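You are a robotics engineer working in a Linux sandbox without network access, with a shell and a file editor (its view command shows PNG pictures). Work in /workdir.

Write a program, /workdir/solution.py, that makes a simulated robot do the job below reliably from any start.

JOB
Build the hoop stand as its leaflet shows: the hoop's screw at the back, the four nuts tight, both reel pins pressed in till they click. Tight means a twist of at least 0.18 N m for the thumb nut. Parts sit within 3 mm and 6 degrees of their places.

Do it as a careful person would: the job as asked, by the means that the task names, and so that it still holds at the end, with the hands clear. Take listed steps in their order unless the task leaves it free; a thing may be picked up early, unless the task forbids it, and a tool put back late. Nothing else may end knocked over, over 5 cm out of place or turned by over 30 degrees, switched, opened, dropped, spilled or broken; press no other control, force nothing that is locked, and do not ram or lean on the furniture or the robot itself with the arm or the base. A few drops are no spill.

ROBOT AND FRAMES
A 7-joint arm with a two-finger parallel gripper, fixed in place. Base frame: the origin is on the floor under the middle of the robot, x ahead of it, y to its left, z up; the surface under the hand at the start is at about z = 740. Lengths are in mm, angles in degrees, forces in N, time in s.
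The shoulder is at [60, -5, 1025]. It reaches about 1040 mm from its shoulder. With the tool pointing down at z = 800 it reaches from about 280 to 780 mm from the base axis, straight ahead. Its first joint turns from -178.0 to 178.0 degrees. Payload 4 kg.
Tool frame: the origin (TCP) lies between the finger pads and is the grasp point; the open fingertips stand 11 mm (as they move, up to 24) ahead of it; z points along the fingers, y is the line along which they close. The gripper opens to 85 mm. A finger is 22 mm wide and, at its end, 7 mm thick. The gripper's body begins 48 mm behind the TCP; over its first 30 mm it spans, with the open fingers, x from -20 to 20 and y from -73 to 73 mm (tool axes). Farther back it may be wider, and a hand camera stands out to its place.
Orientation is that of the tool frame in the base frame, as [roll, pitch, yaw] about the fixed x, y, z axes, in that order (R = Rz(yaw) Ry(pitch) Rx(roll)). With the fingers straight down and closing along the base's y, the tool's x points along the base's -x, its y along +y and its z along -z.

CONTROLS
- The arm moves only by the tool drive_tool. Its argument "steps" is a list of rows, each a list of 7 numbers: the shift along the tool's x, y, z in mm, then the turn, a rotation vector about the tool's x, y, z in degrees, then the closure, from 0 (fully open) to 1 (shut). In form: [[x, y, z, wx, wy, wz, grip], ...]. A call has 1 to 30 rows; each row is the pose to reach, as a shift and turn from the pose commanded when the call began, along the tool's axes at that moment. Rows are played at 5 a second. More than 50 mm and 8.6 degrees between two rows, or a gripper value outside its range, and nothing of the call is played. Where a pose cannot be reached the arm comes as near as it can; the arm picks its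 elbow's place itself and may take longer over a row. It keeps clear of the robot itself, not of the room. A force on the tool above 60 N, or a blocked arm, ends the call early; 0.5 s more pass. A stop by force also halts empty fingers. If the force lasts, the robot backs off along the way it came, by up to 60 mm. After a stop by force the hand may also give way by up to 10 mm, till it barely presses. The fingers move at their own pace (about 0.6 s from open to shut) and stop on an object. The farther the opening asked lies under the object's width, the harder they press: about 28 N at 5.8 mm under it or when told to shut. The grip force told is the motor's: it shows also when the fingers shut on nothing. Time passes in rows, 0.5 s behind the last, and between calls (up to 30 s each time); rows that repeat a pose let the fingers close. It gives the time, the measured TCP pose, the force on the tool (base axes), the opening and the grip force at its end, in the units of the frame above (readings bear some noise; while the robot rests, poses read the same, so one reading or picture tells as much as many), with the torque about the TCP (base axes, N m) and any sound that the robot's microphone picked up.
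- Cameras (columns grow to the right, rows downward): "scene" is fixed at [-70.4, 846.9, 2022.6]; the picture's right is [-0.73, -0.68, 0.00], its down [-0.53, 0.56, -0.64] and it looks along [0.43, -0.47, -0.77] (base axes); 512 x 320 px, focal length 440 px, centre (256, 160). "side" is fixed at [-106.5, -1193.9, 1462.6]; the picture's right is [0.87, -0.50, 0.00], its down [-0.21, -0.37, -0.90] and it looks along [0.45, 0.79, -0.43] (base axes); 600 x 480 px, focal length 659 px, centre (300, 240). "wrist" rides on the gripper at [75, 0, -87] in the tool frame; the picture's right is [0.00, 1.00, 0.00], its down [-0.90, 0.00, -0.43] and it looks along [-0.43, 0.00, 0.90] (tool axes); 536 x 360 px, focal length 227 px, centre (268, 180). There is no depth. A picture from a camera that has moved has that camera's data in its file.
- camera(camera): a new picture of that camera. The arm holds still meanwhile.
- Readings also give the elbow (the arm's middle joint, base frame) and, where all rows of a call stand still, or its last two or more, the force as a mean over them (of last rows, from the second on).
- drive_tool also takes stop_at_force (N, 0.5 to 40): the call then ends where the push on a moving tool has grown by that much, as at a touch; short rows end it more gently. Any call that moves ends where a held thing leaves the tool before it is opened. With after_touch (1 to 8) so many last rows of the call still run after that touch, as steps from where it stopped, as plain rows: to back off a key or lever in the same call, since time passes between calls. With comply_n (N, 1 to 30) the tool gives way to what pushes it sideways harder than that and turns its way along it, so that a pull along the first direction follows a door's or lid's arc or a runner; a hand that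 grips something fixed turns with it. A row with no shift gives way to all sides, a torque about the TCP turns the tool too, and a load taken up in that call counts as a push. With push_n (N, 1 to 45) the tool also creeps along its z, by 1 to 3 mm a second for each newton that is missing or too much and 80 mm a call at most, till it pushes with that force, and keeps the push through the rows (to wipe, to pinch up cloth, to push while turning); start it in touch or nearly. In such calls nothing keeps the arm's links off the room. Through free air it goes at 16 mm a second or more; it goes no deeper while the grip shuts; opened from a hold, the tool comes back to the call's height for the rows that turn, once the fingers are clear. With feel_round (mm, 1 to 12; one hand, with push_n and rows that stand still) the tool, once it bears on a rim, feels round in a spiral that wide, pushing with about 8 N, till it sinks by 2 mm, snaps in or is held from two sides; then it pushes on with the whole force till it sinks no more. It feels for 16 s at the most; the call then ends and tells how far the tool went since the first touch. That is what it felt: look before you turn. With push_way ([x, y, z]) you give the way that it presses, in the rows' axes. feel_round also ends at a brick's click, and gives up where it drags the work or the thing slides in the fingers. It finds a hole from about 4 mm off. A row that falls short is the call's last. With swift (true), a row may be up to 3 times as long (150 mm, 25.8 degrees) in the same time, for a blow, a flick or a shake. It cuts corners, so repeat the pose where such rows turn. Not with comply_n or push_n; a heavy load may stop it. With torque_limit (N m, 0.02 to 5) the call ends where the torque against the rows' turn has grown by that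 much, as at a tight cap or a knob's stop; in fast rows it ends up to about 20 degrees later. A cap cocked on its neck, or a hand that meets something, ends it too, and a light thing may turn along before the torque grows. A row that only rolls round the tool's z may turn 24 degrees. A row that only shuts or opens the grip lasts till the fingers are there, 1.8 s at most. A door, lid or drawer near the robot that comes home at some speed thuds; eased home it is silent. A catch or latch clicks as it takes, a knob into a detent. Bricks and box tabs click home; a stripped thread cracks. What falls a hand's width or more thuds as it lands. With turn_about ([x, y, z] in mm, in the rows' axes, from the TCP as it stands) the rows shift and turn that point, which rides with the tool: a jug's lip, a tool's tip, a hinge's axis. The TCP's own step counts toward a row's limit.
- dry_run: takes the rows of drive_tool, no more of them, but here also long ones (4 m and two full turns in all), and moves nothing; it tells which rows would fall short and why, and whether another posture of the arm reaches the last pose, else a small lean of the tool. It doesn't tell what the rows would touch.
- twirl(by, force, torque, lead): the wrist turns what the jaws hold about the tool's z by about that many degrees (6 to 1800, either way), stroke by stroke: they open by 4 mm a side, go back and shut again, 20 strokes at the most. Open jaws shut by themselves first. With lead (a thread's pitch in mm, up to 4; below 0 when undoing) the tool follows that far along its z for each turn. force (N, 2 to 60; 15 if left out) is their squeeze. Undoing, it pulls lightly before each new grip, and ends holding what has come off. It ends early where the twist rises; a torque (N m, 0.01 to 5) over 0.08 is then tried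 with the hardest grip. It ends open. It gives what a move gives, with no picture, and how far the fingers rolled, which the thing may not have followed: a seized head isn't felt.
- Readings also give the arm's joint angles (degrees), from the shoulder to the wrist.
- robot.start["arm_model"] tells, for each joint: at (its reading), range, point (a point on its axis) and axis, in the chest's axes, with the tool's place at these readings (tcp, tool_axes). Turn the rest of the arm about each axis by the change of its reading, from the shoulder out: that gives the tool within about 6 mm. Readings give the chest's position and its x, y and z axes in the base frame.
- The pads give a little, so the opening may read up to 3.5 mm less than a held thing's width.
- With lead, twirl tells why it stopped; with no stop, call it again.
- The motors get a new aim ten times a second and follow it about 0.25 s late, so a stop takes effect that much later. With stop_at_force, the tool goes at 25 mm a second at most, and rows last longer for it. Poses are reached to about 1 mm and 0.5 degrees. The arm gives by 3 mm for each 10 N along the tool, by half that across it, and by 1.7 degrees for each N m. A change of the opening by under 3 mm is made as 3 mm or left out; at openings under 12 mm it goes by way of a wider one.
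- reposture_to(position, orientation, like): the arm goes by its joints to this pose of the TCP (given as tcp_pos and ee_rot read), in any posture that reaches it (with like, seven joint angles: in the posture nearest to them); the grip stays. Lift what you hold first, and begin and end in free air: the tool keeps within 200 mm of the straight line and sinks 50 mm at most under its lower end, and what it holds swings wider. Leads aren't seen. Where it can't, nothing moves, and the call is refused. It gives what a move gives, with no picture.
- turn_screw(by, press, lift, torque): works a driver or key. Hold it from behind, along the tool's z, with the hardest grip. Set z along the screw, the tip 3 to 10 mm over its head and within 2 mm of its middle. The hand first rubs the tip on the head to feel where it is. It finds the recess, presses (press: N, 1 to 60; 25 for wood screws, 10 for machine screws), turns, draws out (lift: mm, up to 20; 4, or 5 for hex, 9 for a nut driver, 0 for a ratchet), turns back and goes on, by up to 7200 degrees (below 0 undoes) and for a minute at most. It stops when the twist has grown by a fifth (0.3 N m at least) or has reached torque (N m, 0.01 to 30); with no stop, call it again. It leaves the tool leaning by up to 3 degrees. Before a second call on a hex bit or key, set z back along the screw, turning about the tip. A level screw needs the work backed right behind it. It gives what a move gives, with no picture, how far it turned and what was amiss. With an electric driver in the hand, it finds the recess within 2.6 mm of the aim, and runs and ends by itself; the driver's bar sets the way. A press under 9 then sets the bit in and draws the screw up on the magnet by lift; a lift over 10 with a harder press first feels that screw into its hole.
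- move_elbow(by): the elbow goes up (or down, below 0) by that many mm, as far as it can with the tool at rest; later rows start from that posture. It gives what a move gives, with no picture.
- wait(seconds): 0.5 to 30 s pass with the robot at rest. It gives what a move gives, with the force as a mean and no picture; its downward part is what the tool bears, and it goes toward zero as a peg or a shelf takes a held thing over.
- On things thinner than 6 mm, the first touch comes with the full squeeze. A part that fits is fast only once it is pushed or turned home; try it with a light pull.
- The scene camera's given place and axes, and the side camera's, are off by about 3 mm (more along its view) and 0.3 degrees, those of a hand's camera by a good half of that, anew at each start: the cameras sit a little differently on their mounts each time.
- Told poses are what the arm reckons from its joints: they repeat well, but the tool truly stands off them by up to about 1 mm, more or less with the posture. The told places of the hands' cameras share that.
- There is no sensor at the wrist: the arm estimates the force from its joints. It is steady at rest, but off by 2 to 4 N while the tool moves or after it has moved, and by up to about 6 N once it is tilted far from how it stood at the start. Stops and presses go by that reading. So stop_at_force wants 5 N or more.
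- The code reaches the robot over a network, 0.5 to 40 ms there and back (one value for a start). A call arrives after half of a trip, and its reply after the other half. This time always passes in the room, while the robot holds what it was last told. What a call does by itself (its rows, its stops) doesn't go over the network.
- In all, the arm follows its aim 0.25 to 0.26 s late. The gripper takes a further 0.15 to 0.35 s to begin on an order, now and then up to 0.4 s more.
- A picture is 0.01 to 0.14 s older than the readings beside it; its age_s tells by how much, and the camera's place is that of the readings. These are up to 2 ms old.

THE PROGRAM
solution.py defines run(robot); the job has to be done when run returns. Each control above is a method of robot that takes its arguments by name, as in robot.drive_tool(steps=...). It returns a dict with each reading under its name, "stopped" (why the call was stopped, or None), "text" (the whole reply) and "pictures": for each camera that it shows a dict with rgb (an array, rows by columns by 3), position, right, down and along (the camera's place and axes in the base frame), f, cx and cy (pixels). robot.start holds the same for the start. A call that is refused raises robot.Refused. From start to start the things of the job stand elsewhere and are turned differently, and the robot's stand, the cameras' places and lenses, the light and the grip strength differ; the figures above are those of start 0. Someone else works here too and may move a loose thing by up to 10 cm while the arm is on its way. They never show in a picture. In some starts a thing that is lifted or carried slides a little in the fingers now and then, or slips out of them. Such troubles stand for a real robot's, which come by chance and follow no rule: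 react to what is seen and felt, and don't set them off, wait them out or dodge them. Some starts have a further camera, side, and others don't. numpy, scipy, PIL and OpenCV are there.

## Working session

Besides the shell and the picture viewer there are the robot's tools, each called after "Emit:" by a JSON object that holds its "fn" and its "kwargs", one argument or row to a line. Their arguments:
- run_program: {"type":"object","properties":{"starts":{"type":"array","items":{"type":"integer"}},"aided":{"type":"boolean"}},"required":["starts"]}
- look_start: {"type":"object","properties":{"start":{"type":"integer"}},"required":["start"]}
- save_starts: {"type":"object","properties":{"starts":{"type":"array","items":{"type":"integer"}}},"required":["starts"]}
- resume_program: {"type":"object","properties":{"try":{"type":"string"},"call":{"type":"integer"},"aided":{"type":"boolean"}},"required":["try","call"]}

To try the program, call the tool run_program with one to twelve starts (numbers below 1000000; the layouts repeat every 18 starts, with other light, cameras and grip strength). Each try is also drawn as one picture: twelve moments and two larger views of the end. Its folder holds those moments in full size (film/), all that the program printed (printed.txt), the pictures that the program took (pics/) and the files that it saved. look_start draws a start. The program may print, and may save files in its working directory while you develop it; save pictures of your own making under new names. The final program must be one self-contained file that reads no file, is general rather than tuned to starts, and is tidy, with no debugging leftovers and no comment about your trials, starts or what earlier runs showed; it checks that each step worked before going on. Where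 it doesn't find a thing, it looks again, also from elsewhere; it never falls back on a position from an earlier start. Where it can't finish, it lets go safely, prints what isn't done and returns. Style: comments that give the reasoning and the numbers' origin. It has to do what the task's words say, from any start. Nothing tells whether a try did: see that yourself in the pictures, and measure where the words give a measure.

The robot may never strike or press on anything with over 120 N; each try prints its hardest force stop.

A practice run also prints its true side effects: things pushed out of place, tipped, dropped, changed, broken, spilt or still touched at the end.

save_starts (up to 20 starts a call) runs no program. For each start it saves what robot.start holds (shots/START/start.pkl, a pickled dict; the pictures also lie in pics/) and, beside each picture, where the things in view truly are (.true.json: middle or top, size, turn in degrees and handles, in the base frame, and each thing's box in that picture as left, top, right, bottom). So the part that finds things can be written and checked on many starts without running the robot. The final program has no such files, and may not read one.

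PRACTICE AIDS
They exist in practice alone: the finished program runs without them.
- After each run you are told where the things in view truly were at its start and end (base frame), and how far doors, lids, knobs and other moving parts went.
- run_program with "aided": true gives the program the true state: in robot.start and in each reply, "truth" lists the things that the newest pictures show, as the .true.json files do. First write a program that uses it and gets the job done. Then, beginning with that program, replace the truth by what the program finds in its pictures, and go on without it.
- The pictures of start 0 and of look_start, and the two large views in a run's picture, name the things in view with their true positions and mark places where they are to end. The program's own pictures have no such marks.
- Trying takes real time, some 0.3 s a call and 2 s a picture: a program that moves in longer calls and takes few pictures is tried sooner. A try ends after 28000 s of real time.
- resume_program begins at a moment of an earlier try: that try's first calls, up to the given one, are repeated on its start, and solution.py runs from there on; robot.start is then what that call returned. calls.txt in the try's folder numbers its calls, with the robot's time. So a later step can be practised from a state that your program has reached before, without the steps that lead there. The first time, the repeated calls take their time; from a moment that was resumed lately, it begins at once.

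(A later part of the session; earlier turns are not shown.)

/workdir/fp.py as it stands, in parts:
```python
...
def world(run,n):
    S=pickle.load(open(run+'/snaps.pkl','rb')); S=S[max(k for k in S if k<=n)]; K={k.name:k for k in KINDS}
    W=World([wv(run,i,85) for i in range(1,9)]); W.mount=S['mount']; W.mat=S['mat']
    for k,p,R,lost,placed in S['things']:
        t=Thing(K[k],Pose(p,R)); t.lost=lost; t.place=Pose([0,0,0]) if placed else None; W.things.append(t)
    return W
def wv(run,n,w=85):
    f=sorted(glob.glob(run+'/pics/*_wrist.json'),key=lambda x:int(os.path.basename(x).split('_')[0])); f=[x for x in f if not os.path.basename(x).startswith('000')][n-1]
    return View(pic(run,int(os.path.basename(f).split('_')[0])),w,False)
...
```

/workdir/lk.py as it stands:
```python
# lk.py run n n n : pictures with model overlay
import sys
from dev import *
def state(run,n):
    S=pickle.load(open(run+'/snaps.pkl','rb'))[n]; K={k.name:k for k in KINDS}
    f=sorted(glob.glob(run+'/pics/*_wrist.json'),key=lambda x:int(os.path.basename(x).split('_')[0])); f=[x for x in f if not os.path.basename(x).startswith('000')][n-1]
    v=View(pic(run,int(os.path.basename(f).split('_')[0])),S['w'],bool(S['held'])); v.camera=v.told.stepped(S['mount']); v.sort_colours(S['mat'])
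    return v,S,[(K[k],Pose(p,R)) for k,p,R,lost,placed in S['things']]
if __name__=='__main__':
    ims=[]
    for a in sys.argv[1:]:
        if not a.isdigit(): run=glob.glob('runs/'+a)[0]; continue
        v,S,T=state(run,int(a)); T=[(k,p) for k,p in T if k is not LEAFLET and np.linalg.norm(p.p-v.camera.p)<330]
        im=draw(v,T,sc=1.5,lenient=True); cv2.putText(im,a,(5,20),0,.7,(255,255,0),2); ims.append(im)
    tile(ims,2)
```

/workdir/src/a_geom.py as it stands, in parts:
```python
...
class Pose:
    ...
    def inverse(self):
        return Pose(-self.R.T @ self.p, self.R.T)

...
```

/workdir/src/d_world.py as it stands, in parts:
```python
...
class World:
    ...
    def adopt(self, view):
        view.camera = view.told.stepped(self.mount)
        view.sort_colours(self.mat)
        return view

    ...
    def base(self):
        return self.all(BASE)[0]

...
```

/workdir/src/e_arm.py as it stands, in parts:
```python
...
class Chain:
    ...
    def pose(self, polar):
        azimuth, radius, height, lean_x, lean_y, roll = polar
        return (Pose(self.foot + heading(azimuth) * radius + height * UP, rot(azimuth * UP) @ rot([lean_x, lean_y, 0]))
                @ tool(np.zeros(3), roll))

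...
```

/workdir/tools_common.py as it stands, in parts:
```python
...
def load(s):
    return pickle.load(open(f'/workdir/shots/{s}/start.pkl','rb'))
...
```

Emit:
{"fn": "run_program", "kwargs": {
  "starts": [300,301,302,303,304,305,306,307,308,309,310,311],
  "aided": true
}}

```text
start 300: the program ran to its end; ended at 964 s after 666 calls; force stops 0; side effects: none; picture: runs/031_start300/film.png
truly, at the start (base frame, mm): hoop stand base middle [565.0, 150.0, 801.0], turned -90.0 degrees; seat ring middle [445.0, 395.0, 746.0], turned -85.0 degrees; embroidery hoop middle [642.0, -95.0, 748.0], turned 130.0 degrees; clamp ring middle [644.0, 411.0, 744.0], turned -22.0 degrees; stand pillar middle [499.0, 607.0, 767.0], turned 150.0 degrees; stand pillar middle [611.0, 650.0, 767.0], turned -138.0 degrees; stand pillar middle [501.0, 547.0, 767.0], turned 176.0 degrees; stand pillar middle [847.0, 560.0, 767.0], turned 18.0 degrees; purple floss reel middle [610.0, -229.0, 761.0], turned -80.0 degrees; green floss reel middle [684.0, -260.0, 761.0], turned 81.0 degrees; pincushion middle [505.0, -300.0, 760.0], turned -81.0 degrees; thumb nut middle [420.0, 150.0, 747.0], turned -139.0 degrees; thumb nut middle [368.0, 116.0, 747.0], turned -20.0 degrees; thumb nut middle [423.0, 39.0, 747.0], turned -92.0 degrees; thumb nut middle [346.0, -88.0, 747.0], turned -9.0 degrees; reel pin middle [497.0, -53.0, 785.0], turned -91.0 degrees
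truly, at the end (base frame, mm): hoop stand base middle [565.0, 150.0, 801.0], turned -90.0 degrees; seat ring middle [565.0, 191.0, 823.0], turned -90.0 degrees; embroidery hoop middle [620.0, 38.0, 770.0], turned -154.0 degrees; clamp ring middle [644.0, 411.0, 744.0], turned -22.0 degrees; stand pillar middle [505.0, 251.0, 789.0], turned 107.0 degrees; stand pillar middle [625.0, 251.0, 789.0], turned 132.0 degrees; stand pillar middle [625.0, 131.0, 789.0], turned 147.0 degrees; stand pillar middle [505.0, 130.0, 789.0], turned -2.0 degrees; purple floss reel middle [610.0, -229.0, 761.0], turned -80.0 degrees; green floss reel middle [684.0, -260.0, 761.0], turned 81.0 degrees; pincushion middle [509.0, 50.0, 771.0], turned -21.0 degrees; thumb nut middle [420.0, 150.0, 747.0], turned -139.0 degrees; thumb nut middle [368.0, 116.0, 747.0], turned -20.0 degrees; thumb nut middle [423.0, 39.0, 747.0], turned -92.0 degrees; thumb nut middle [346.0, -88.0, 747.0], turned -9.0 degrees; reel pin middle [585.0, 56.0, 776.0], turned -97.0 degrees
Trying again: the part slipped out of the fingers.
Trying again: the part slipped out of the fingers.
Trying again: the part slipped out of the fingers.
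Trying again: the part slipped out of the fingers.
Trying again: the part slipped out of the fingers.
IMPASSE 5 a hoop is not to be found
Trying again: the reel pin gives way in the fingers.
Trying again: the reel pin is not where it was.
Trying again: the reel pin is not where it was.
Trying again: the reel pin is not where it was.
Trying again: the reel pin is not where it was.
Trying again: the reel pin is not where it was.
Trying again: the reel pin is not where it was.
Trying again: the reel pin is not where it was.
Trying again: the reel pin is not where it was.
IMPASSE 11 the same step keeps failing
Not done: hoop, clamp ring, thumb nut, thumb nut, thumb nut, thumb nut, reel pin, reel pin, green reel, purple reel.

start 301: the program ran to its end; ended at 1797 s after 1174 calls; force stops 0; side effects: none; picture: runs/031_start301/film.png
truly, at the start (base frame, mm): hoop stand base middle [582.0, 73.0, 801.0], turned -172.0 degrees; seat ring middle [453.0, 372.0, 746.0], turned -86.0 degrees; embroidery hoop middle [622.0, -167.0, 748.0], turned 6.0 degrees; clamp ring middle [645.0, 365.0, 744.0], turned -70.0 degrees; stand pillar middle [544.0, 498.0, 767.0], turned 61.0 degrees; stand pillar middle [421.0, 240.0, 767.0], turned -176.0 degrees; stand pillar middle [392.0, 507.0, 767.0], turned -88.0 degrees; stand pillar middle [777.0, 415.0, 767.0], turned 115.0 degrees; purple floss reel middle [439.0, -335.0, 761.0], turned -172.0 degrees; green floss reel middle [673.0, -393.0, 761.0], turned -139.0 degrees; pincushion middle [449.0, -218.0, 760.0], turned -93.0 degrees; thumb nut middle [477.0, 223.0, 747.0], turned -170.0 degrees; thumb nut middle [370.0, 154.0, 747.0], turned -90.0 degrees; thumb nut middle [386.0, 62.0, 747.0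], turned 148.0 degrees; thumb nut middle [385.0, -19.0, 747.0], turned -84.0 degrees; reel pin middle [494.0, -71.0, 747.0], turned -121.0 degrees
truly, at the end (base frame, mm): hoop stand base middle [582.0, 73.0, 801.0], turned -172.0 degrees; seat ring middle [622.0, 79.0, 823.0], turned -172.0 degrees; embroidery hoop middle [653.0, -112.0, 748.0], turned -167.0 degrees; clamp ring middle [645.0, 365.0, 744.0], turned -70.0 degrees; stand pillar middle [690.0, 28.0, 789.0], turned 24.0 degrees; stand pillar middle [570.0, 10.0, 789.0], turned 162.0 degrees; stand pillar middle [673.0, 147.0, 789.0], turned -140.0 degrees; stand pillar middle [553.0, 130.0, 789.0], turned 91.0 degrees; purple floss reel middle [439.0, -335.0, 761.0], turned -172.0 degrees; green floss reel middle [536.0, 1.0, 783.0], turned -86.0 degrees; pincushion middle [449.0, -218.0, 760.0], turned -93.0 degrees; thumb nut middle [477.0, 223.0, 747.0], turned -170.0 degrees; thumb nut middle [370.0, 154.0, 747.0], turned -90.0 degrees; thumb nut middle [386.0, 62.0, 747.0], turned 148.0 degrees; thumb nut middle [385.0, -19.0, 747.0], turned -84.0 degrees; reel pin middle [485.0, 51.0, 787.0], turned -97.0 degrees
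Trying again: the part slipped out of the fingers.
Trying again: the part slipped out of the fingers.
Trying again: the fingers met something beside the hoop.
Trying again: the hoop is not where it was.
Trying again: the fingers met something beside the hoop.
Trying again: the fingers met something beside the hoop.
Trying again: the hoop is not where it was.
Trying again: the fingers met something beside the hoop.
Trying again: the fingers met something beside the hoop.
IMPASSE 5 the same step keeps failing
Trying again: the part slipped out of the fingers.
Trying again: the part slipped out of the fingers.
Trying again: the green reel is not where it was.
Trying again: the green reel is not where it was.
Trying again: the green reel is not where it was.
Trying again: the green reel is not where it was.
Trying again: the green reel is not where it was.
Trying again: the green reel is not where it was.
Trying again: the green reel is not where it was.
IMPASSE 13 the same step keeps failing
Not done: hoop, clamp ring, thumb nut, thumb nut, thumb nut, thumb nut, green reel, purple reel, pincushion.

start 302: the program ran to its end; ended at 1594 s after 1014 calls; force stops 0; side effects: none; picture: runs/031_start302/film.png
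truly, at the start (base frame, mm): hoop stand base middle [500.0, 315.0, 801.0], turned -39.0 degrees; seat ring middle [268.0, 473.0, 746.0], turned -21.0 degrees; embroidery hoop middle [738.0, 173.0, 748.0], turned 30.0 degrees; clamp ring middle [365.0, 774.0, 744.0], turned 145.0 degrees; stand pillar middle [88.0, 579.0, 767.0], turned 39.0 degrees; stand pillar middle [336.0, 598.0, 767.0], turned 153.0 degrees; stand pillar middle [442.0, 514.0, 767.0], turned 53.0 degrees; stand pillar middle [141.0, 544.0, 767.0], turned 132.0 degrees; purple floss reel middle [741.0, -71.0, 761.0], turned -52.0 degrees; green floss reel middle [844.0, 86.0, 761.0], turned 111.0 degrees; pincushion middle [582.0, -21.0, 760.0], turned 63.0 degrees; thumb nut middle [305.0, 302.0, 747.0], turned -172.0 degrees; thumb nut middle [353.0, 249.0, 747.0], turned 146.0 degrees; thumb nut middle [374.0, 199.0, 747.0], turned -101.0 degrees; thumb nut middle [475.0, 61.0, 747.0], turned 151.0 degrees; reel pin middle [527.0, 84.0, 747.0], turned -170.0 degrees
truly, at the end (base frame, mm): hoop stand base middle [501.0, 315.0, 801.0], turned -39.0 degrees; seat ring middle [470.0, 341.0, 823.0], turned -39.0 degrees; embroidery hoop middle [475.0, 345.0, 834.0], turned -39.0 degrees; clamp ring middle [470.0, 341.0, 846.0], turned 141.0 degrees; stand pillar middle [386.0, 332.0, 789.0], turned 0.0 degrees; stand pillar middle [479.0, 257.0, 789.0], turned 129.0 degrees; stand pillar middle [461.0, 425.0, 789.0], turned 43.0 degrees; stand pillar middle [555.0, 349.0, 789.0], turned 144.0 degrees; purple floss reel middle [618.0, 301.0, 793.0], turned -16.0 degrees; green floss reel middle [584.0, 258.0, 793.0], turned 151.0 degrees; pincushion middle [543.0, 208.0, 771.0], turned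 84.0 degrees; thumb nut middle [461.0, 425.0, 864.0], turned 150.0 degrees; thumb nut middle [385.0, 332.0, 864.0], turned -117.0 degrees; thumb nut middle [554.0, 349.0, 864.0], turned -50.0 degrees; thumb nut middle [478.0, 256.0, 864.0], turned 172.0 degrees; reel pin middle [617.0, 300.0, 787.0], turned -67.0 degrees
Trying again: the part slipped out of the fingers.
Trying again: the part slipped out of the fingers.
Trying again: the part slipped out of the fingers.
Trying again: the part slipped out of the fingers.
IMPASSE 13 a green reel is not to be found
Trying again: the part slipped out of the fingers.
Trying again: the pincushion is not where it was.
Trying again: the pincushion is not where it was.
Trying again: the pincushion is not where it was.
Trying again: the pincushion is not where it was.
Trying again: the pincushion is not where it was.
Trying again: the pincushion is not where it was.
Trying again: the pincushion is not where it was.
IMPASSE 15 the same step keeps failing
Not done: green reel, pincushion.

start 303: the program ran to its end; ended at 959 s after 677 calls; force stops 0; side effects: none; picture: runs/031_start303/film.png
truly, at the start (base frame, mm): hoop stand base middle [604.0, 165.0, 801.0], turned -82.0 degrees; seat ring middle [459.0, 443.0, 746.0], turned -4.0 degrees; embroidery hoop middle [689.0, -121.0, 748.0], turned -5.0 degrees; clamp ring middle [659.0, 420.0, 744.0], turned -93.0 degrees; stand pillar middle [653.0, 622.0, 767.0], turned -7.0 degrees; stand pillar middle [448.0, 568.0, 767.0], turned -98.0 degrees; stand pillar middle [558.0, 602.0, 767.0], turned 159.0 degrees; stand pillar middle [384.0, 567.0, 767.0], turned 68.0 degrees; purple floss reel middle [555.0, -230.0, 761.0], turned 6.0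 degrees; green floss reel middle [708.0, -289.0, 761.0], turned -24.0 degrees; pincushion middle [391.0, -74.0, 760.0], turned 6.0 degrees; thumb nut middle [381.0, 297.0, 747.0], turned -18.0 degrees; thumb nut middle [374.0, 167.0, 747.0], turned -34.0 degrees; thumb nut middle [433.0, 182.0, 747.0], turned 29.0 degrees; thumb nut middle [390.0, 7.0, 747.0], turned -86.0 degrees; reel pin middle [492.0, -30.0, 747.0], turned 116.0 degrees
truly, at the end (base frame, mm): hoop stand base middle [604.0, 165.0, 801.0], turned -82.0 degrees; seat ring middle [598.0, 206.0, 823.0], turned -82.0 degrees; embroidery hoop middle [604.0, 207.0, 834.0], turned -81.0 degrees; clamp ring middle [599.0, 205.0, 846.0], turned -82.0 degrees; stand pillar middle [547.0, 138.0, 789.0], turned -14.0 degrees; stand pillar middle [665.0, 154.0, 789.0], turned -153.0 degrees; stand pillar middle [649.0, 273.0, 789.0], turned 153.0 degrees; stand pillar middle [531.0, 256.0, 789.0], turned -55.0 degrees; purple floss reel middle [679.0, 75.0, 793.0], turned -96.0 degrees; green floss reel middle [626.0, 67.0, 793.0], turned 15.0 degrees; pincushion middle [563.0, 59.0, 771.0], turned 59.0 degrees; thumb nut middle [547.0, 137.0, 864.0], turned -40.0 degrees; thumb nut middle [530.0, 256.0, 864.0], turned -47.0 degrees; thumb nut middle [649.0, 273.0, 864.0], turned -23.0 degrees; thumb nut middle [666.0, 154.0, 864.0], turned -77.0 degrees; reel pin middle [679.0, 75.0, 787.0], turned -66.0 degrees
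Trying again: the part slipped out of the fingers.
Trying again: the part slipped out of the fingers.
Trying again: the part slipped out of the fingers.
Trying again: the part slipped out of the fingers.
The hoop stand is built.

start 304: the program ran to its end; ended at 881 s after 637 calls; force stops 0; side effects: none; picture: runs/031_start304/film.png
truly, at the start (base frame, mm): hoop stand base middle [594.0, -35.0, 801.0], turned -89.0 degrees; seat ring middle [465.0, 237.0, 746.0], turned -82.0 degrees; embroidery hoop middle [702.0, -314.0, 748.0], turned -19.0 degrees; clamp ring middle [673.0, 237.0, 744.0], turned 179.0 degrees; stand pillar middle [588.0, 405.0, 767.0], turned 30.0 degrees; stand pillar middle [414.0, 357.0, 767.0], turned -172.0 degrees; stand pillar middle [489.0, 394.0, 767.0], turned 146.0 degrees; stand pillar middle [684.0, 364.0, 767.0], turned 101.0 degrees; purple floss reel middle [560.0, -432.0, 761.0], turned 22.0 degrees; green floss reel middle [661.0, -484.0, 761.0], turned 174.0 degrees; pincushion middle [419.0, -376.0, 760.0], turned -14.0 degrees; thumb nut middle [406.0, 88.0, 747.0], turned -131.0 degrees; thumb nut middle [422.0, -113.0, 747.0], turned -43.0 degrees; thumb nut middle [422.0, -33.0, 747.0], turned 131.0 degrees; thumb nut middle [385.0, -246.0, 747.0], turned 91.0 degrees; reel pin middle [456.0, -209.0, 747.0], turned 132.0 degrees
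truly, at the end (base frame, mm): hoop stand base middle [594.0, -35.0, 801.0], turned -89.0 degrees; seat ring middle [593.0, 5.0, 823.0], turned -89.0 degrees; embroidery hoop middle [600.0, 5.0, 834.0], turned -89.0 degrees; clamp ring middle [594.0, 5.0, 846.0], turned -179.0 degrees; stand pillar middle [652.0, 65.0, 789.0], turned 1.0 degrees; stand pillar middle [654.0, -54.0, 789.0], turned 143.0 degrees; stand pillar middle [532.0, 64.0, 789.0], turned 103.0 degrees; stand pillar middle [535.0, -56.0, 789.0], turned 69.0 degrees; purple floss reel middle [658.0, -134.0, 793.0], turned 53.0 degrees; green floss reel middle [604.0, -136.0, 793.0], turned 23.0 degrees; pincushion middle [540.0, -136.0, 771.0], turned 62.0 degrees; thumb nut middle [654.0, -54.0, 864.0], turned -162.0 degrees; thumb nut middle [652.0, 66.0, 864.0], turned -27.0 degrees; thumb nut middle [532.0, 64.0, 864.0], turned -168.0 degrees; thumb nut middle [534.0, -56.0, 864.0], turned -166.0 degrees; reel pin middle [658.0, -134.0, 787.0], turned -105.0 degrees
Trying again: the part slipped out of the fingers.
Trying again: the part slipped out of the fingers.
Trying again: the part slipped out of the fingers.
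Trying again: the part slipped out of the fingers.
The hoop stand is built.

start 305: the program ran to its end; ended at 900 s after 687 calls; force stops 0; side effects: none; picture: runs/031_start305/film.png
truly, at the start (base frame, mm): hoop stand base middle [414.0, 417.0, 801.0], turned -44.0 degrees; seat ring middle [175.0, 582.0, 746.0], turned -46.0 degrees; embroidery hoop middle [684.0, 329.0, 748.0], turned -46.0 degrees; clamp ring middle [352.0, 756.0, 744.0], turned -34.0 degrees; stand pillar middle [187.0, 768.0, 767.0], turned -96.0 degrees; stand pillar middle [2.0, 623.0, 767.0], turned 99.0 degrees; stand pillar middle [19.0, 565.0, 767.0], turned -22.0 degrees; stand pillar middle [519.0, 550.0, 767.0], turned 137.0 degrees; purple floss reel middle [788.0, 242.0, 761.0], turned 170.0 degrees; green floss reel middle [751.0, 192.0, 761.0], turned -23.0 degrees; pincushion middle [629.0, 149.0, 760.0], turned 43.0 degrees; thumb nut middle [225.0, 411.0, 747.0], turned 66.0 degrees; thumb nut middle [328.0, 278.0, 747.0], turned -99.0 degrees; thumb nut middle [377.0, 234.0, 747.0], turned -40.0 degrees; thumb nut middle [418.0, 179.0, 747.0], turned -81.0 degrees; reel pin middle [493.0, 239.0, 747.0], turned 154.0 degrees
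truly, at the end (base frame, mm): hoop stand base middle [414.0, 417.0, 801.0], turned -44.0 degrees; seat ring middle [386.0, 445.0, 823.0], turned -44.0 degrees; embroidery hoop middle [389.0, 449.0, 834.0], turned -43.0 degrees; clamp ring middle [386.0, 445.0, 846.0], turned -44.0 degrees; stand pillar middle [387.0, 361.0, 789.0], turned -110.0 degrees; stand pillar middle [300.0, 443.0, 789.0], turned 71.0 degrees; stand pillar middle [471.0, 446.0, 789.0], turned -65.0 degrees; stand pillar middle [384.0, 529.0, 789.0], turned -160.0 degrees; purple floss reel middle [529.0, 393.0, 793.0], turned -159.0 degrees; green floss reel middle [492.0, 354.0, 793.0], turned 8.0 degrees; pincushion middle [448.0, 307.0, 771.0], turned 104.0 degrees; thumb nut middle [387.0, 360.0, 864.0], turned -136.0 degrees; thumb nut middle [470.0, 446.0, 864.0], turned -55.0 degrees; thumb nut middle [301.0, 444.0, 864.0], turned -9.0 degrees; thumb nut middle [384.0, 530.0, 864.0], turned -49.0 degrees; reel pin middle [529.0, 392.0, 787.0], turned -120.0 degrees
Trying again: the part slipped out of the fingers.
Trying again: the part slipped out of the fingers.
Trying again: the part slipped out of the fingers.
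The hoop stand is built.

start 306: the program ran to its end; ended at 865 s after 541 calls; force stops 0; side effects: none; picture: runs/031_start306/film.png
truly, at the start (base frame, mm): hoop stand base middle [497.0, 2.0, 801.0], turned -91.0 degrees; seat ring middle [506.0, 240.0, 746.0], turned -82.0 degrees; embroidery hoop middle [553.0, -261.0, 748.0], turned 97.0 degrees; clamp ring middle [711.0, 469.0, 744.0], turned -149.0 degrees; stand pillar middle [350.0, 461.0, 767.0], turned 88.0 degrees; stand pillar middle [451.0, 388.0, 767.0], turned 150.0 degrees; stand pillar middle [404.0, 457.0, 767.0], turned -7.0 degrees; stand pillar middle [639.0, 36.0, 767.0], turned 117.0 degrees; purple floss reel middle [475.0, -471.0, 761.0], turned -172.0 degrees; green floss reel middle [676.0, -393.0, 761.0], turned -113.0 degrees; pincushion middle [357.0, -51.0, 760.0], turned 6.0 degrees; thumb nut middle [327.0, 115.0, 747.0], turned -51.0 degrees; thumb nut middle [352.0, 28.0, 747.0], turned -67.0 degrees; thumb nut middle [299.0, -5.0, 747.0], turned -108.0 degrees; thumb nut middle [355.0, -113.0, 747.0], turned -94.0 degrees; reel pin middle [393.0, -269.0, 747.0], turned 170.0 degrees
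truly, at the end (base frame, mm): hoop stand base middle [497.0, 2.0, 801.0], turned -91.0 degrees; seat ring middle [498.0, 42.0, 823.0], turned -91.0 degrees; embroidery hoop middle [512.0, 13.0, 850.0], turned -140.0 degrees; clamp ring middle [711.0, 469.0, 744.0], turned -149.0 degrees; stand pillar middle [556.0, -20.0, 789.0], turned 143.0 degrees; stand pillar middle [439.0, 103.0, 789.0], turned 59.0 degrees; stand pillar middle [560.0, 101.0, 789.0], turned -55.0 degrees; stand pillar middle [437.0, -16.0, 789.0], turned 35.0 degrees; purple floss reel middle [556.0, -99.0, 793.0], turned -144.0 degrees; green floss reel middle [503.0, -98.0, 793.0], turned -99.0 degrees; pincushion middle [438.0, -97.0, 771.0], turned 4.0 degrees; thumb nut middle [327.0, 115.0, 747.0], turned -51.0 degrees; thumb nut middle [352.0, 28.0, 747.0], turned -67.0 degrees; thumb nut middle [299.0, -5.0, 747.0], turned -108.0 degrees; thumb nut middle [355.0, -113.0, 747.0], turned -94.0 degrees; reel pin middle [556.0, -100.0, 787.0], turned -47.0 degrees
Trying again: the part slipped out of the fingers.
Trying again: the part slipped out of the fingers.
Trying again: the part slipped out of the fingers.
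Trying again: the part slipped out of the fingers.
Trying again: the part slipped out of the fingers.
IMPASSE 5 a hoop is not to be found
Not done: hoop, clamp ring, thumb nut, thumb nut, thumb nut, thumb nut.

start 307: the program ran to its end; ended at 1237 s after 926 calls; force stops 0; side effects: none; picture: runs/031_start307/film.png
truly, at the start (base frame, mm): hoop stand base middle [580.0, 3.0, 801.0], turned -88.0 degrees; seat ring middle [455.0, 255.0, 746.0], turned -90.0 degrees; embroidery hoop middle [651.0, -261.0, 748.0], turned -9.0 degrees; clamp ring middle [664.0, 421.0, 744.0], turned -21.0 degrees; stand pillar middle [445.0, 467.0, 767.0], turned 108.0 degrees; stand pillar middle [570.0, 211.0, 767.0], turned -128.0 degrees; stand pillar middle [563.0, 274.0, 767.0], turned 109.0 degrees; stand pillar middle [436.0, 381.0, 767.0], turned 60.0 degrees; purple floss reel middle [494.0, -404.0, 761.0], turned -40.0 degrees; green floss reel middle [673.0, -475.0, 761.0], turned -174.0 degrees; pincushion middle [401.0, -402.0, 760.0], turned -142.0 degrees; thumb nut middle [389.0, 105.0, 747.0], turned -52.0 degrees; thumb nut middle [437.0, 50.0, 747.0], turned -57.0 degrees; thumb nut middle [382.0, -66.0, 747.0], turned 157.0 degrees; thumb nut middle [452.0, -217.0, 747.0], turned -179.0 degrees; reel pin middle [452.0, -174.0, 747.0], turned -74.0 degrees
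truly, at the end (base frame, mm): hoop stand base middle [577.0, 5.0, 801.0], turned -87.0 degrees; seat ring middle [574.0, 45.0, 823.0], turned -87.0 degrees; embroidery hoop middle [581.0, 45.0, 834.0], turned -87.0 degrees; clamp ring middle [575.0, 45.0, 846.0], turned -87.0 degrees; stand pillar middle [518.0, -18.0, 789.0], turned 63.0 degrees; stand pillar middle [511.0, 102.0, 789.0], turned -127.0 degrees; stand pillar middle [631.0, 108.0, 789.0], turned 94.0 degrees; stand pillar middle [637.0, -11.0, 789.0], turned 19.0 degrees; purple floss reel middle [644.0, -91.0, 793.0], turned -6.0 degrees; green floss reel middle [591.0, -94.0, 793.0], turned -126.0 degrees; pincushion middle [527.0, -97.0, 771.0], turned -41.0 degrees; thumb nut middle [511.0, 102.0, 864.0], turned -26.0 degrees; thumb nut middle [631.0, 108.0, 864.0], turned -75.0 degrees; thumb nut middle [638.0, -11.0, 864.0], turned 174.0 degrees; thumb nut middle [518.0, -18.0, 864.0], turned -159.0 degrees; reel pin middle [590.0, -94.0, 787.0], turned 128.0 degrees
Trying again: the part slipped out of the fingers.
Trying again: the jaws did not shut on the thumb nut.
Trying again: the fingers met something beside the thumb nut.
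Trying again: the fingers met something beside the thumb nut.
Trying again: the fingers met something beside the thumb nut.
Trying again: the fingers met something beside the thumb nut.
Trying again: the part slipped out of the fingers.
Trying again: the part slipped out of the fingers.
Trying again: the reel pin gives way in the fingers.
Trying again: the part slipped out of the fingers.
Trying again: the part slipped out of the fingers.
The hoop stand is built.

start 308: the program ran to its end; ended at 1768 s after 1249 calls; force stops 0; side effects: none; picture: runs/031_start308/film.png
truly, at the start (base frame, mm): hoop stand base middle [519.0, 374.0, 801.0], turned -48.0 degrees; seat ring middle [243.0, 463.0, 746.0], turned 34.0 degrees; embroidery hoop middle [757.0, 254.0, 748.0], turned 37.0 degrees; clamp ring middle [401.0, 646.0, 744.0], turned 143.0 degrees; stand pillar middle [267.0, 706.0, 767.0], turned 92.0 degrees; stand pillar middle [209.0, 728.0, 767.0], turned -174.0 degrees; stand pillar middle [153.0, 705.0, 767.0], turned -158.0 degrees; stand pillar middle [198.0, 601.0, 767.0], turned -20.0 degrees; purple floss reel middle [696.0, -64.0, 761.0], turned -147.0 degrees; green floss reel middle [734.0, 105.0, 761.0], turned -12.0 degrees; pincushion middle [640.0, 0.0, 760.0], turned -93.0 degrees; thumb nut middle [322.0, 292.0, 747.0], turned -83.0 degrees; thumb nut middle [410.0, 233.0, 747.0], turned 23.0 degrees; thumb nut middle [387.0, 186.0, 747.0], turned -21.0 degrees; thumb nut middle [462.0, 169.0, 747.0], turned 42.0 degrees; reel pin middle [569.0, 185.0, 747.0], turned -155.0 degrees
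truly, at the end (base frame, mm): hoop stand base middle [495.0, 377.0, 801.0], turned -45.0 degrees; seat ring middle [466.0, 405.0, 823.0], turned 135.0 degrees; embroidery hoop middle [470.0, 410.0, 834.0], turned -46.0 degrees; clamp ring middle [466.0, 405.0, 846.0], turned 135.0 degrees; stand pillar middle [465.0, 490.0, 789.0], turned 31.0 degrees; stand pillar middle [467.0, 320.0, 789.0], turned 158.0 degrees; stand pillar middle [381.0, 404.0, 789.0], turned 176.0 degrees; stand pillar middle [551.0, 405.0, 789.0], turned -74.0 degrees; purple floss reel middle [696.0, -64.0, 761.0], turned -147.0 degrees; green floss reel middle [734.0, 105.0, 761.0], turned -12.0 degrees; pincushion middle [640.0, 0.0, 760.0], turned -93.0 degrees; thumb nut middle [466.0, 489.0, 864.0], turned -30.0 degrees; thumb nut middle [467.0, 320.0, 864.0], turned 52.0 degrees; thumb nut middle [551.0, 405.0, 864.0], turned -2.0 degrees; thumb nut middle [382.0, 404.0, 864.0], turned 58.0 degrees; reel pin middle [523.0, 254.0, 763.0], turned -158.0 degrees
Trying again: the part slipped out of the fingers.
Trying again: the part slipped out of the fingers.
Trying again: the jaws did not shut on the seat ring.
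Trying again: no grip on the seat ring suits its place.
Trying again: the part slipped out of the fingers.
Trying again: no grip on the clamp ring suits its place.
Trying again: the part slipped out of the fingers.
Trying again: the part slipped out of the fingers.
Trying again: the stand's base is not where it was.
Trying again: the part slipped out of the fingers.
Trying again: the jaws did not shut on the reel pin.
Trying again: the jaws did not shut on the reel pin.
Trying again: the jaws did not shut on the reel pin.
IMPASSE 12 a reel pin is not to be found
Not done: reel pin, green reel, purple reel, pincushion.

start 309: the program ran to its end; ended at 1166 s after 945 calls; force stops 0; side effects: none; picture: runs/031_start309/film.png
truly, at the start (base frame, mm): hoop stand base middle [515.0, -100.0, 801.0], turned -90.0 degrees; seat ring middle [414.0, 144.0, 746.0], turned -168.0 degrees; embroidery hoop middle [580.0, -392.0, 748.0], turned 0.0 degrees; clamp ring middle [606.0, 147.0, 744.0], turned 94.0 degrees; stand pillar middle [769.0, 282.0, 767.0], turned -93.0 degrees; stand pillar middle [461.0, 329.0, 767.0], turned 177.0 degrees; stand pillar middle [598.0, 394.0, 767.0], turned -40.0 degrees; stand pillar middle [680.0, -118.0, 767.0], turned -126.0 degrees; purple floss reel middle [400.0, -502.0, 761.0], turned 1.0 degrees; green floss reel middle [645.0, -527.0, 761.0], turned 177.0 degrees; pincushion middle [578.0, -559.0, 760.0], turned 101.0 degrees; thumb nut middle [324.0, -26.0, 747.0], turned -132.0 degrees; thumb nut middle [377.0, -193.0, 747.0], turned -77.0 degrees; thumb nut middle [301.0, -116.0, 747.0], turned 148.0 degrees; thumb nut middle [338.0, -246.0, 747.0], turned -130.0 degrees; reel pin middle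 [325.0, -340.0, 747.0], turned 147.0 degrees
truly, at the end (base frame, mm): hoop stand base middle [503.0, -91.0, 801.0], turned -89.0 degrees; seat ring middle [502.0, -51.0, 823.0], turned -179.0 degrees; embroidery hoop middle [509.0, -53.0, 834.0], turned -89.0 degrees; clamp ring middle [503.0, -51.0, 846.0], turned 91.0 degrees; stand pillar middle [444.0, -113.0, 789.0], turned -104.0 degrees; stand pillar middle [563.0, -110.0, 789.0], turned 121.0 degrees; stand pillar middle [562.0, 9.0, 789.0], turned -70.0 degrees; stand pillar middle [441.0, 8.0, 789.0], turned -116.0 degrees; purple floss reel middle [567.0, -190.0, 793.0], turned 48.0 degrees; green floss reel middle [512.0, -192.0, 793.0], turned -133.0 degrees; pincushion middle [449.0, -192.0, 771.0], turned -140.0 degrees; thumb nut middle [564.0, -110.0, 864.0], turned -140.0 degrees; thumb nut middle [441.0, 7.0, 864.0], turned -61.0 degrees; thumb nut middle [444.0, -113.0, 864.0], turned -155.0 degrees; thumb nut middle [561.0, 10.0, 864.0], turned -84.0 degrees; reel pin middle [567.0, -190.0, 787.0], turned -73.0 degrees
Trying again: the part slipped out of the fingers.
Trying again: the part slipped out of the fingers.
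Trying again: the part slipped out of the fingers.
Trying again: the part slipped out of the fingers.
Trying again: the thumb nut is not where it was.
Trying again: the part slipped out of the fingers.
The hoop stand is built.

start 310: the program did not end by itself; ended at 514 s after 319 calls; force stops 0; side effects: none; picture: runs/031_start310/film.png
truly, at the start (base frame, mm): hoop stand base middle [508.0, -43.0, 801.0], turned -89.0 degrees; seat ring middle [344.0, 209.0, 746.0], turned -85.0 degrees; embroidery hoop middle [545.0, -304.0, 748.0], turned -15.0 degrees; clamp ring middle [534.0, 190.0, 744.0], turned -88.0 degrees; stand pillar middle [694.0, 318.0, 767.0], turned 48.0 degrees; stand pillar middle [417.0, 438.0, 767.0], turned 111.0 degrees; stand pillar middle [694.0, 378.0, 767.0], turned -83.0 degrees; stand pillar middle [442.0, 344.0, 767.0], turned 13.0 degrees; purple floss reel middle [299.0, -402.0, 761.0], turned -90.0 degrees; green floss reel middle [594.0, -516.0, 761.0], turned -101.0 degrees; pincushion middle [381.0, -413.0, 760.0], turned -141.0 degrees; thumb nut middle [352.0, 85.0, 747.0], turned -97.0 degrees; thumb nut middle [366.0, -37.0, 747.0], turned -13.0 degrees; thumb nut middle [301.0, -99.0, 747.0], turned 154.0 degrees; thumb nut middle [315.0, -173.0, 747.0], turned -26.0 degrees; reel pin middle [401.0, -259.0, 785.0], turned -86.0 degrees
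truly, at the end (base frame, mm): hoop stand base middle [508.0, -43.0, 801.0], turned -89.0 degrees; seat ring middle [508.0, -4.0, 823.0], turned -89.0 degrees; embroidery hoop middle [573.0, -152.0, 770.0], turned -77.0 degrees; clamp ring middle [534.0, 190.0, 744.0], turned -88.0 degrees; stand pillar middle [567.0, 57.0, 789.0], turned -43.0 degrees; stand pillar middle [447.0, 55.0, 789.0], turned 29.0 degrees; stand pillar middle [449.0, -65.0, 789.0], turned -123.0 degrees; stand pillar middle [569.0, -63.0, 789.0], turned -46.0 degrees; purple floss reel middle [299.0, -402.0, 761.0], turned -90.0 degrees; green floss reel middle [594.0, -516.0, 761.0], turned -101.0 degrees; pincushion middle [381.0, -413.0, 760.0], turned -141.0 degrees; thumb nut middle [352.0, 85.0, 747.0], turned -97.0 degrees; thumb nut middle [366.0, -37.0, 747.0], turned -13.0 degrees; thumb nut middle [301.0, -99.0, 747.0], turned 154.0 degrees; thumb nut middle [315.0, -173.0, 747.0], turned -26.0 degrees; reel pin middle [401.0, -259.0, 785.0], turned -86.0 degrees
Trying again: the part slipped out of the fingers.
Trying again: the part slipped out of the fingers.
Trying again: the part slipped out of the fingers.

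start 311: the program ran to its end; ended at 1375 s after 986 calls; force stops 0; side effects: none; picture: runs/031_start311/film.png
truly, at the start (base frame, mm): hoop stand base middle [465.0, 250.0, 801.0], turned -90.0 degrees; seat ring middle [343.0, 524.0, 746.0], turned -102.0 degrees; embroidery hoop middle [526.0, 7.0, 748.0], turned 178.0 degrees; clamp ring middle [659.0, 572.0, 744.0], turned 82.0 degrees; stand pillar middle [533.0, 436.0, 767.0], turned 78.0 degrees; stand pillar middle [504.0, 489.0, 767.0], turned 96.0 degrees; stand pillar middle [481.0, 425.0, 767.0], turned 115.0 degrees; stand pillar middle [626.0, 398.0, 767.0], turned 97.0 degrees; purple floss reel middle [461.0, -149.0, 761.0], turned -114.0 degrees; green floss reel middle [656.0, -128.0, 761.0], turned -145.0 degrees; pincushion middle [294.0, -20.0, 760.0], turned 19.0 degrees; thumb nut middle [290.0, 360.0, 747.0], turned -163.0 degrees; thumb nut middle [307.0, 307.0, 747.0], turned 164.0 degrees; thumb nut middle [320.0, 216.0, 747.0], turned 84.0 degrees; thumb nut middle [319.0, 118.0, 747.0], turned -51.0 degrees; reel pin middle [392.0, 88.0, 747.0], turned 67.0 degrees
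truly, at the end (base frame, mm): hoop stand base middle [465.0, 250.0, 801.0], turned -90.0 degrees; seat ring middle [465.0, 291.0, 823.0], turned -90.0 degrees; embroidery hoop middle [471.0, 289.0, 834.0], turned -91.0 degrees; clamp ring middle [465.0, 291.0, 846.0], turned 0.0 degrees; stand pillar middle [405.0, 350.0, 789.0], turned 137.0 degrees; stand pillar middle [525.0, 350.0, 789.0], turned 81.0 degrees; stand pillar middle [524.0, 230.0, 789.0], turned 100.0 degrees; stand pillar middle [405.0, 231.0, 789.0], turned 99.0 degrees; purple floss reel middle [528.0, 150.0, 793.0], turned -96.0 degrees; green floss reel middle [473.0, 151.0, 793.0], turned -115.0 degrees; pincushion middle [410.0, 150.0, 771.0], turned 4.0 degrees; thumb nut middle [405.0, 230.0, 864.0], turned -156.0 degrees; thumb nut middle [525.0, 350.0, 864.0], turned 119.0 degrees; thumb nut middle [405.0, 350.0, 864.0], turned 38.0 degrees; thumb nut middle [525.0, 230.0, 864.0], turned -53.0 degrees; reel pin middle [473.0, 150.0, 787.0], turned -60.0 degrees
Trying again: the part slipped out of the fingers.
Trying again: the part slipped out of the fingers.
Trying again: the part slipped out of the fingers.
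Trying again: no grip on the clamp ring suits its place.
Trying again: no grip on the clamp ring suits its place.
Trying again: the jaws did not shut on the thumb nut.
Trying again: the part slipped out of the fingers.
Trying again: the part slipped out of the fingers.
Trying again: the part slipped out of the fingers.
IMPASSE 14 a purple reel is not to be found
Not done: purple reel.
```

```bash
cd /workdir; tail -5 runs/031_start310/printed.txt; grep -v '      \. ' runs/031_start310/log.txt | tail -12 | cut -c1-220; for s in 300 301 302 303 304 305 306 307 308 309 310 311; do echo "== $s"; awk '/ DROP /{printf "%s %s %s | ", $1,$3,$4; w=1} / TRUE /&&w{ $1=$2=""; print substr($0,1,230); w=0} / STEP /&&w{print "(no find)"; w=0}' runs/031_start$s/log.txt; done | sed 's/\.0)/)/g; s/\.00//g'
```

```text
Trying again: the part slipped out of the fingers.
Trying again: the part slipped out of the fingers.
Trying again: the part slipped out of the fingers.
452 travel [432.69 -10.25 943.00] top 943.00
461 travel [440.19 -23.07 927.35] top 942.80
467 travel [431.07 -36.18 943.00] top 943.00
473 find hoop [439.36 -23.68 0.00] 58 21
473 found hoop [0.0, 0.38, 0.2] <570.0 -160.1 762.0 y-71.0 l0.0>
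482 travel [644.24 -36.48 972.60] top 972.60
488 find hoop [738.78 -42.38 0.00] 59 22
488 found hoop [0.0, 0.1, 0.37, 0.2, 0.19] <570.0 -160.1 762.0 y-71.0 l0.0>
496 travel [316.31 -270.71 943.00] top 972.40
502 travel [312.55 -285.08 927.35] top 942.50
508 travel [296.83 -287.90 943.00] top 943.00
514 find hoop [311.53 -284.92 0.00] 62 25
== 300
191 pillar <-118.6 |   pillar {(504, 250, 789): (0, 120), (621, 269, 789): (0, -156), (625, 130, 789): (0, 147), (847, 560, 767): (0, 18)} MINE ['[621.73 269.70 789.50] l0', '[848.11 561.15 767.50] l0']
298 pillar <-39.9 |   pillar {(504, 250, 789): (0, 120), (625, 250, 789): (0, 132), (625, 130, 789): (0, 147), (517, 191, 789): (0, 27)} MINE ['[517.72 190.94 789.50] l0']
373 seat ring |   seat ring {(533, 274, 768): (0, -85)} MINE ['[533.17 274.32 768.50] l0']
487 hoop <79.5 |   hoop {(622, 62, 801): (32, -152)} MINE []
== 301
304 seat ring |   seat ring {(612, 111, 830): (61, -81)} MINE ['[612.62 111.33 830.67] l61']
464 hoop <-39.7 |   hoop {(650, -112, 748): (180, -167)} MINE ['[651.54 -117.51 748] l0']
824 reel pin |   reel pin {(485, 96, 765): (110, -15)} MINE ['[486.06 96.86 766.14] l112']
944 green reel |   green reel {(536, 1, 783): (0, -86)} MINE ['[536.62 1.41 783] l0']
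== 302
96 pillar <-78.2 |   pillar {(88, 579, 767): (0, 39), (336, 598, 767): (0, 153), (442, 514, 767): (0, 53), (485, 418, 789): (0, 94)} MINE ['[336.19 598.72 767.50] l0', '[442.11 514.47 767.50] l0', '[87.58 579.33 767.50] l0', '[484.83 417.92 
405 clamp ring |   clamp ring {(464, 357, 858): (8, 141)} MINE ['[464.62 357.17 858.97] l8']
610 reel pin |   reel pin {(627, 279, 797): (0, -72)} MINE ['[626.99 278.85 797.04] l0', '[717.59 44.06 747.17] l97']
737 green reel |   green reel {(584, 258, 793): (0, 151)} MINE []
1030 pincushion <100.2 |   pincushion {(543, 208, 771): (0, 84)} MINE ['[542.34 209.70 781.25] l0']
== 303
92 pillar <-145.6 |   pillar {(653, 622, 767): (0, -7), (448, 568, 767): (0, -98), (558, 602, 767): (0, 159), (661, 370, 759): (106, 25)} MINE ['[660 370.01 759.40] l108', '[650.95 621.82 767.50] l0', '[447.06 567.29 767.50] l0', '[556.91 
237 pillar <-118.5 |   pillar {(653, 622, 767): (0, -7), (665, 153, 789): (0, -154), (558, 602, 767): (0, 159), (528, 275, 789): (0, 10)} MINE ['[526.72 274.60 789.50] l0', '[650.95 621.82 767.50] l0', '[556.29 601.76 767.50] l0']
841 purple reel |   purple reel {(684, -33, 756): (90, 8)} MINE ['[683.68 -31.96 756] l90']
== 304
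192 pillar <-23.4 |   pillar {(651, 65, 789): (0, 1), (654, -55, 789): (0, 143), (531, 63, 789): (0, 103), (576, -14, 789): (0, 84)} MINE ['[575.97 -14.74 789.50] l0']
444 thumb nut |   thumb nut {(654, -54, 864): (0, -162), (652, 66, 864): (0, -27), (532, 64, 864): (0, -168), (503, -121, 769): (0, 104)} MINE ['[502.43 -122.33 769] l0']
530 reel pin |   reel pin {(629, -107, 769): (97, -174)} MINE ['[496.89 -365.34 747.17] l97', '[628.81 -108.45 769.17] l97']
712 green reel |   green reel {(624, -213, 756): (90, -179)} MINE ['[623.91 -214.10 756] l90']
== 305
168 pillar <-90.9 |   pillar {(187, 768, 767): (0, -96), (300, 443, 789): (0, 71), (471, 445, 789): (0, -65), (400, 533, 789): (0, 155)} MINE ['[400.02 533.60 789.50] l0', '[187.97 768.45 767.50] l0']
535 thumb nut |   thumb nut {(362, 248, 747): (0, -152), (470, 446, 864): (0, -55), (301, 443, 864): (0, -9), (384, 530, 864): (0, -49)} MINE ['[362.16 248.90 747] l0']
655 reel pin |   reel pin {(483, 362, 769): (97, -70)} MINE ['[484.27 362.47 769.17] l97', '[558.71 179.27 747.17] l97']
== 306
94 pillar <1.4 |   pillar {(558, -2, 789): (0, 55), (451, 388, 767): (0, 150), (404, 457, 767): (0, -7), (639, 36, 767): (0, 117)} MINE ['[639.01 36.32 767.50] l0', '[403.50 456.66 767.50] l0', '[450.86 387.49 767.50] l0', '[558.24 -1.45 7
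191 pillar <-115.5 |   pillar {(556, -20, 789): (0, 143), (442, 119, 789): (0, 121), (404, 457, 767): (0, -7), (639, 36, 767): (0, 117)} MINE ['[638.52 35.89 767.50] l0', '[403.35 456.39 767.50] l0', '[441.92 118.93 789.50] l0']
304 pillar <-11.5 |   pillar {(556, -20, 789): (0, 143), (440, 104, 789): (0, 60), (560, 101, 789): (0, -55), (565, 12, 789): (0, 110)} MINE ['[565.58 11.86 789.50] l0']
378 seat ring |   seat ring {(525, 81, 768): (0, -79)} MINE ['[524.82 80.90 768.50] l0']
451 hoop <15.7 |   hoop {(511, -11, 858): (23, -128)} MINE []
== 307
353 thumb nut |   thumb nut {(517, 101, 864): (0, -28), (437, 50, 747): (0, -57), (641, -15, 864): (0, 173), (452, -217, 747): (0, -179)} MINE ['[452.46 -217.50 747] l0', '[518.60 102.27 869.13] l159', '[437.41 49.22 747] l0']
746 thumb nut |   thumb nut {(511, 102, 864): (0, -27), (631, 108, 864): (0, -75), (638, -11, 864): (0, 174), (494, -131, 769): (0, -176)} MINE ['[493.95 -130.92 769] l0']
842 reel pin |   reel pin {(578, -113, 769): (97, -80)} MINE ['[408.53 -335.64 747.17] l97', '[577.83 -113.07 769.17] l97']
1139 pincushion <113.6 |   pincushion {(536, -110, 782): (0, -74)} MINE ['[536.12 -110.34 781.25] l0']
== 308
167 pillar <-135.4 |   pillar {(458, 538, 752): (90, 42), (209, 728, 767): (0, -174), (408, 409, 789): (0, 173), (578, 398, 789): (0, -54)} MINE ['[458.18 537.74 752] l90', '[209.12 727.03 767.50] l0']
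323 seat ring |   seat ring {(490, 405, 870): (0, 45)} MINE ['[489.95 405.16 873.79] l4']
690 clamp ring |   clamp ring {(405, 332, 799): (49, 147)} MINE ['[405.12 332.46 799.55] l49']
848 thumb nut |   thumb nut {(408, 408, 864): (0, -95), (410, 233, 747): (0, 23), (578, 399, 864): (0, -6), (462, 169, 747): (0, 42)} MINE ['[410.40 232.43 747] l0', '[404.57 406.31 866.64] l101', '[462.84 169.06 747] l0']
1346 reel pin |   reel pin {(511, 256, 764): (79, -57)} MINE ['[511.78 255.78 769.17] l97']
== 309
118 pillar <-33.6 |   pillar {(769, 282, 767): (0, -93), (575, -120, 789): (0, 118), (598, 394, 767): (0, -40), (603, -67, 789): (0, -100)} MINE ['[597.67 393.56 767.50] l0', '[602.52 -67.09 789.50] l0', '[768.34 280.87 767.50] l0']
638 thumb nut |   thumb nut {(568, -116, 864): (0, -150), (377, -193, 747): (0, -77), (445, 0, 864): (0, 160), (338, -246, 747): (0, -130)} MINE ['[376.43 -193.12 747] l0', '[337.73 -246.46 747] l0', '[442.63 -3.35 865.78] l90']
== 310
128 pillar <-127.6 |   pillar {(694, 318, 767): (0, 48), (456, 83, 789): (0, 88), (694, 378, 767): (0, -83), (569, -63, 789): (0, -46)} MINE ['[695.52 378.77 767.50] l0', '[456.81 83.74 789.50] l0', '[694.35 318.71 767.50] l0']
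201 pillar <-112.2 |   pillar {(577, 71, 789): (0, 1), (447, 55, 789): (0, 29), (694, 378, 767): (0, -83), (569, -63, 789): (0, -46)} MINE ['[694.56 377.97 767.50] l0', '[577.51 71.06 789.50] l0']
341 hoop <90.7 | == 311
123 pillar <-134.1 |   pillar {(453, 414, 752): (90, 0), (504, 489, 767): (0, 96), (524, 230, 789): (0, 101), (626, 398, 767): (0, 97)} MINE ['[453.01 414.90 752] l90', '[503.91 488.96 767.50] l0', '[626.71 398.57 767.50] l0']
309 seat ring |   seat ring {(401, 351, 767): (12, -83)} MINE ['[401.12 351.52 767.27] l12']
472 clamp ring |   clamp ring {(502, 383, 801): (52, 68)} MINE ['[502.70 383.34 801.45] l52']
790 thumb nut |   thumb nut {(290, 360, 747): (0, -163), (307, 307, 747): (0, 164), (320, 216, 747): (0, 84), (376, 160, 769): (0, -53)} MINE ['[376.01 160.60 769] l0', '[307.07 308.05 747] l0', '[289.93 360.33 747] l0', '[320.69
892 thumb nut |   thumb nut {(373, 278, 769): (0, 166), (525, 350, 864): (0, 119), (405, 350, 864): (0, 38), (525, 230, 864): (0, -53)} MINE ['[373.83 278.33 769] l0']
1122 purple reel |   purple reel {(528, 150, 793): (0, -96)} MINE []
```

```bash
cd /workdir; cat > fr.py <<'EOF'
from fp import *
import mock
def case(st,first,last,batch='031'):
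    run=f'runs/{batch}_start{st}'; W=world(run,first); S=pickle.load(open(run+'/snaps.pkl','rb'))
    V=[W.adopt(wv(run,n)) for n in range(first,last+1)]
    for t in W.things:
        if t.place is not None: t.place=W.base.pose.inverse()@t.pose
    T=pickle.load(open(run+'/truths.pkl','rb')) if os.path.exists(run+'/truths.pkl') else {}
    return W,V,T.get(last)
EOF
for s in 300 301 302 306 308 310 311; do echo "== $s"; grep -E ' (DROP|find|found|TROUBLE|IMPASSE) ' runs/031_start$s/log.txt | awk -v s=$s 'BEGIN{a[300]=480;a[301]=940;a[302]=730;a[306]=450;a[308]=1340;a[310]=340;a[311]=1120} $1>=a[s]' | head -7 | cut -c1-190; done; free -m; dmesg 2>/dev/null | tail -3
```

```text
== 300
487 DROP hoop <79.5 52.4 159.8 y-52.2 l0.1> call 330
488 TROUBLE the part slipped out of the fingers
510 find hoop [593.90 128.40 0.00] 57 4
510 found hoop [0.0, 0.0, 0.24, 0.18] <619.7 66.2 762.0 y-143.4 l0.0>
550 find hoop None 65 12
550 found hoop [0.0, 0.0, 0.24, 0.18] <619.7 69.9 762.0 y-145.4 l0.0>
575 find hoop [265.38 319.52 0.00] 68 15
== 301
944 DROP green reel <56.2 64.6 140.6 y-156.2 l0.4> call 664
945 TROUBLE the part slipped out of the fingers
967 find green reel [533.70 1.60 0.00] 108 4
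967 found green reel [0.0, 0.0, 0.12, 0.0, 0.0, 0.0] <472.6 -9.1 792.9 y-20.9 l176.9>
1007 find green reel None 116 12
1007 found green reel [0.0, 0.0, 0.0, 0.39, 0.18, 0.0, 0.0, 0.0, 0.0, 0.12, 0.0] <536.5 1.5 762.0 y0.0 l0.0>
1028 find green reel [273.08 314.51 0.00] 119 15
== 302
737 DROP green reel <100.1 8.8 101.9 y89.8 l0.3> call 542
738 TROUBLE the part slipped out of the fingers
760 find green reel [580.60 254.90 0.00] 92 4
760 found green reel [0.0, 0.0, 0.0, 0.3, 0.25, 0.17, 0.19, 0.0, 0.0, 0.0, 0.0, 0.0, 0.0] <585.3 258.1 762.0 y0.0 l0.0>
798 find green reel None 100 12
798 found green reel [0.0, 0.0, 0.0, 0.0, 0.3, 0.24, 0.18, 0.19, 0.0, 0.0, 0.0, 0.0, 0.0, 0.0] <585.3 258.1 762.0 y0.0 l0.0>
823 find green reel [124.28 374.51 0.00] 103 15
== 306
451 DROP hoop <15.7 10.9 159.8 y-31.3 l0.1> call 289
452 TROUBLE the part slipped out of the fingers
474 find hoop [526.60 45.30 0.00] 51 4
474 found hoop [0.0, 0.0, 0.15, 0.13] <569.4 -92.5 762.0 y-50.6 l0.0>
512 find hoop None 59 12
512 found hoop [0.0, 0.14, 0.14, 0.17] <510.8 3.3 888.1 y-133.0 l37.6>
534 find hoop [328.33 269.17 0.00] 62 15
== 308
1346 DROP reel pin <132.2 -19.8 46.5 y24.6 l37.6> call 993
1348 TROUBLE the part slipped out of the fingers
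1369 find reel pin [576.30 235.10 0.00] 163 4
1369 found reel pin [0.0, 0.0, 0.0, 0.61, 0.45, 0.31, 0.0, 0.0, 0.0, 0.0, 0.0, 0.0] <524.8 288.0 773.4 y-112.1 l97.0>
1393 TROUBLE the jaws did not shut on the reel pin
1415 find reel pin [523.83 288.17 773.44] 168 4
1415 found reel pin [0.0, 0.0, 0.0, 0.5, 0.36, 0.36, 0.0, 0.0, 0.0, 0.0, 0.0, 0.0] <525.2 288.6 773.4 y-97.5 l97.0>
== 310
341 DROP hoop <90.7 56.5 160.6 y39.3 l0.3> call 223
342 TROUBLE the part slipped out of the fingers
362 find hoop [531.60 -184.00 0.00] 41 4
362 found hoop [0.35] <567.1 -152.9 762.0 y-3.4 l0.0>
398 find hoop None 49 12
398 found hoop [0.0, 0.37, 0.2, 0.19, 0.18] <570.0 -160.1 762.0 y-71.0 l0.0>
420 find hoop [345.02 251.43 0.00] 52 15
== 311
1122 DROP purple reel <99.5 62.3 100.9 y120.2 l0.2> call 848
1123 TROUBLE the part slipped out of the fingers
1143 find purple reel [526.70 151.40 0.00] 130 4
1143 found purple reel [0.0, 0.0, 0.0, 0.0, 0.0, 0.0, 0.34, 0.19, 0.15, 0.23, 0.17, 0.17, 0.0, 0.0, 0.0, 0.0, 0.0, 0.0] <528.1 151.4 762.0 y0.0 l0.0>
1182 find purple reel None 138 12
1182 found purple reel [0.0, 0.0, 0.0, 0.0, 0.0, 0.0, 0.33, 0.18, 0.15, 0.22, 0.23, 0.18, 0.0, 0.0, 0.0, 0.0, 0.0, 0.0] <528.1 151.4 762.0 y0.0 l0.0>
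1204 find purple reel [177.71 361.28 0.00] 141 15
               total        used        free      shared  buff/cache   available
Mem:            3984         347        3654          13         213        3637
Swap:              0           0           0
```

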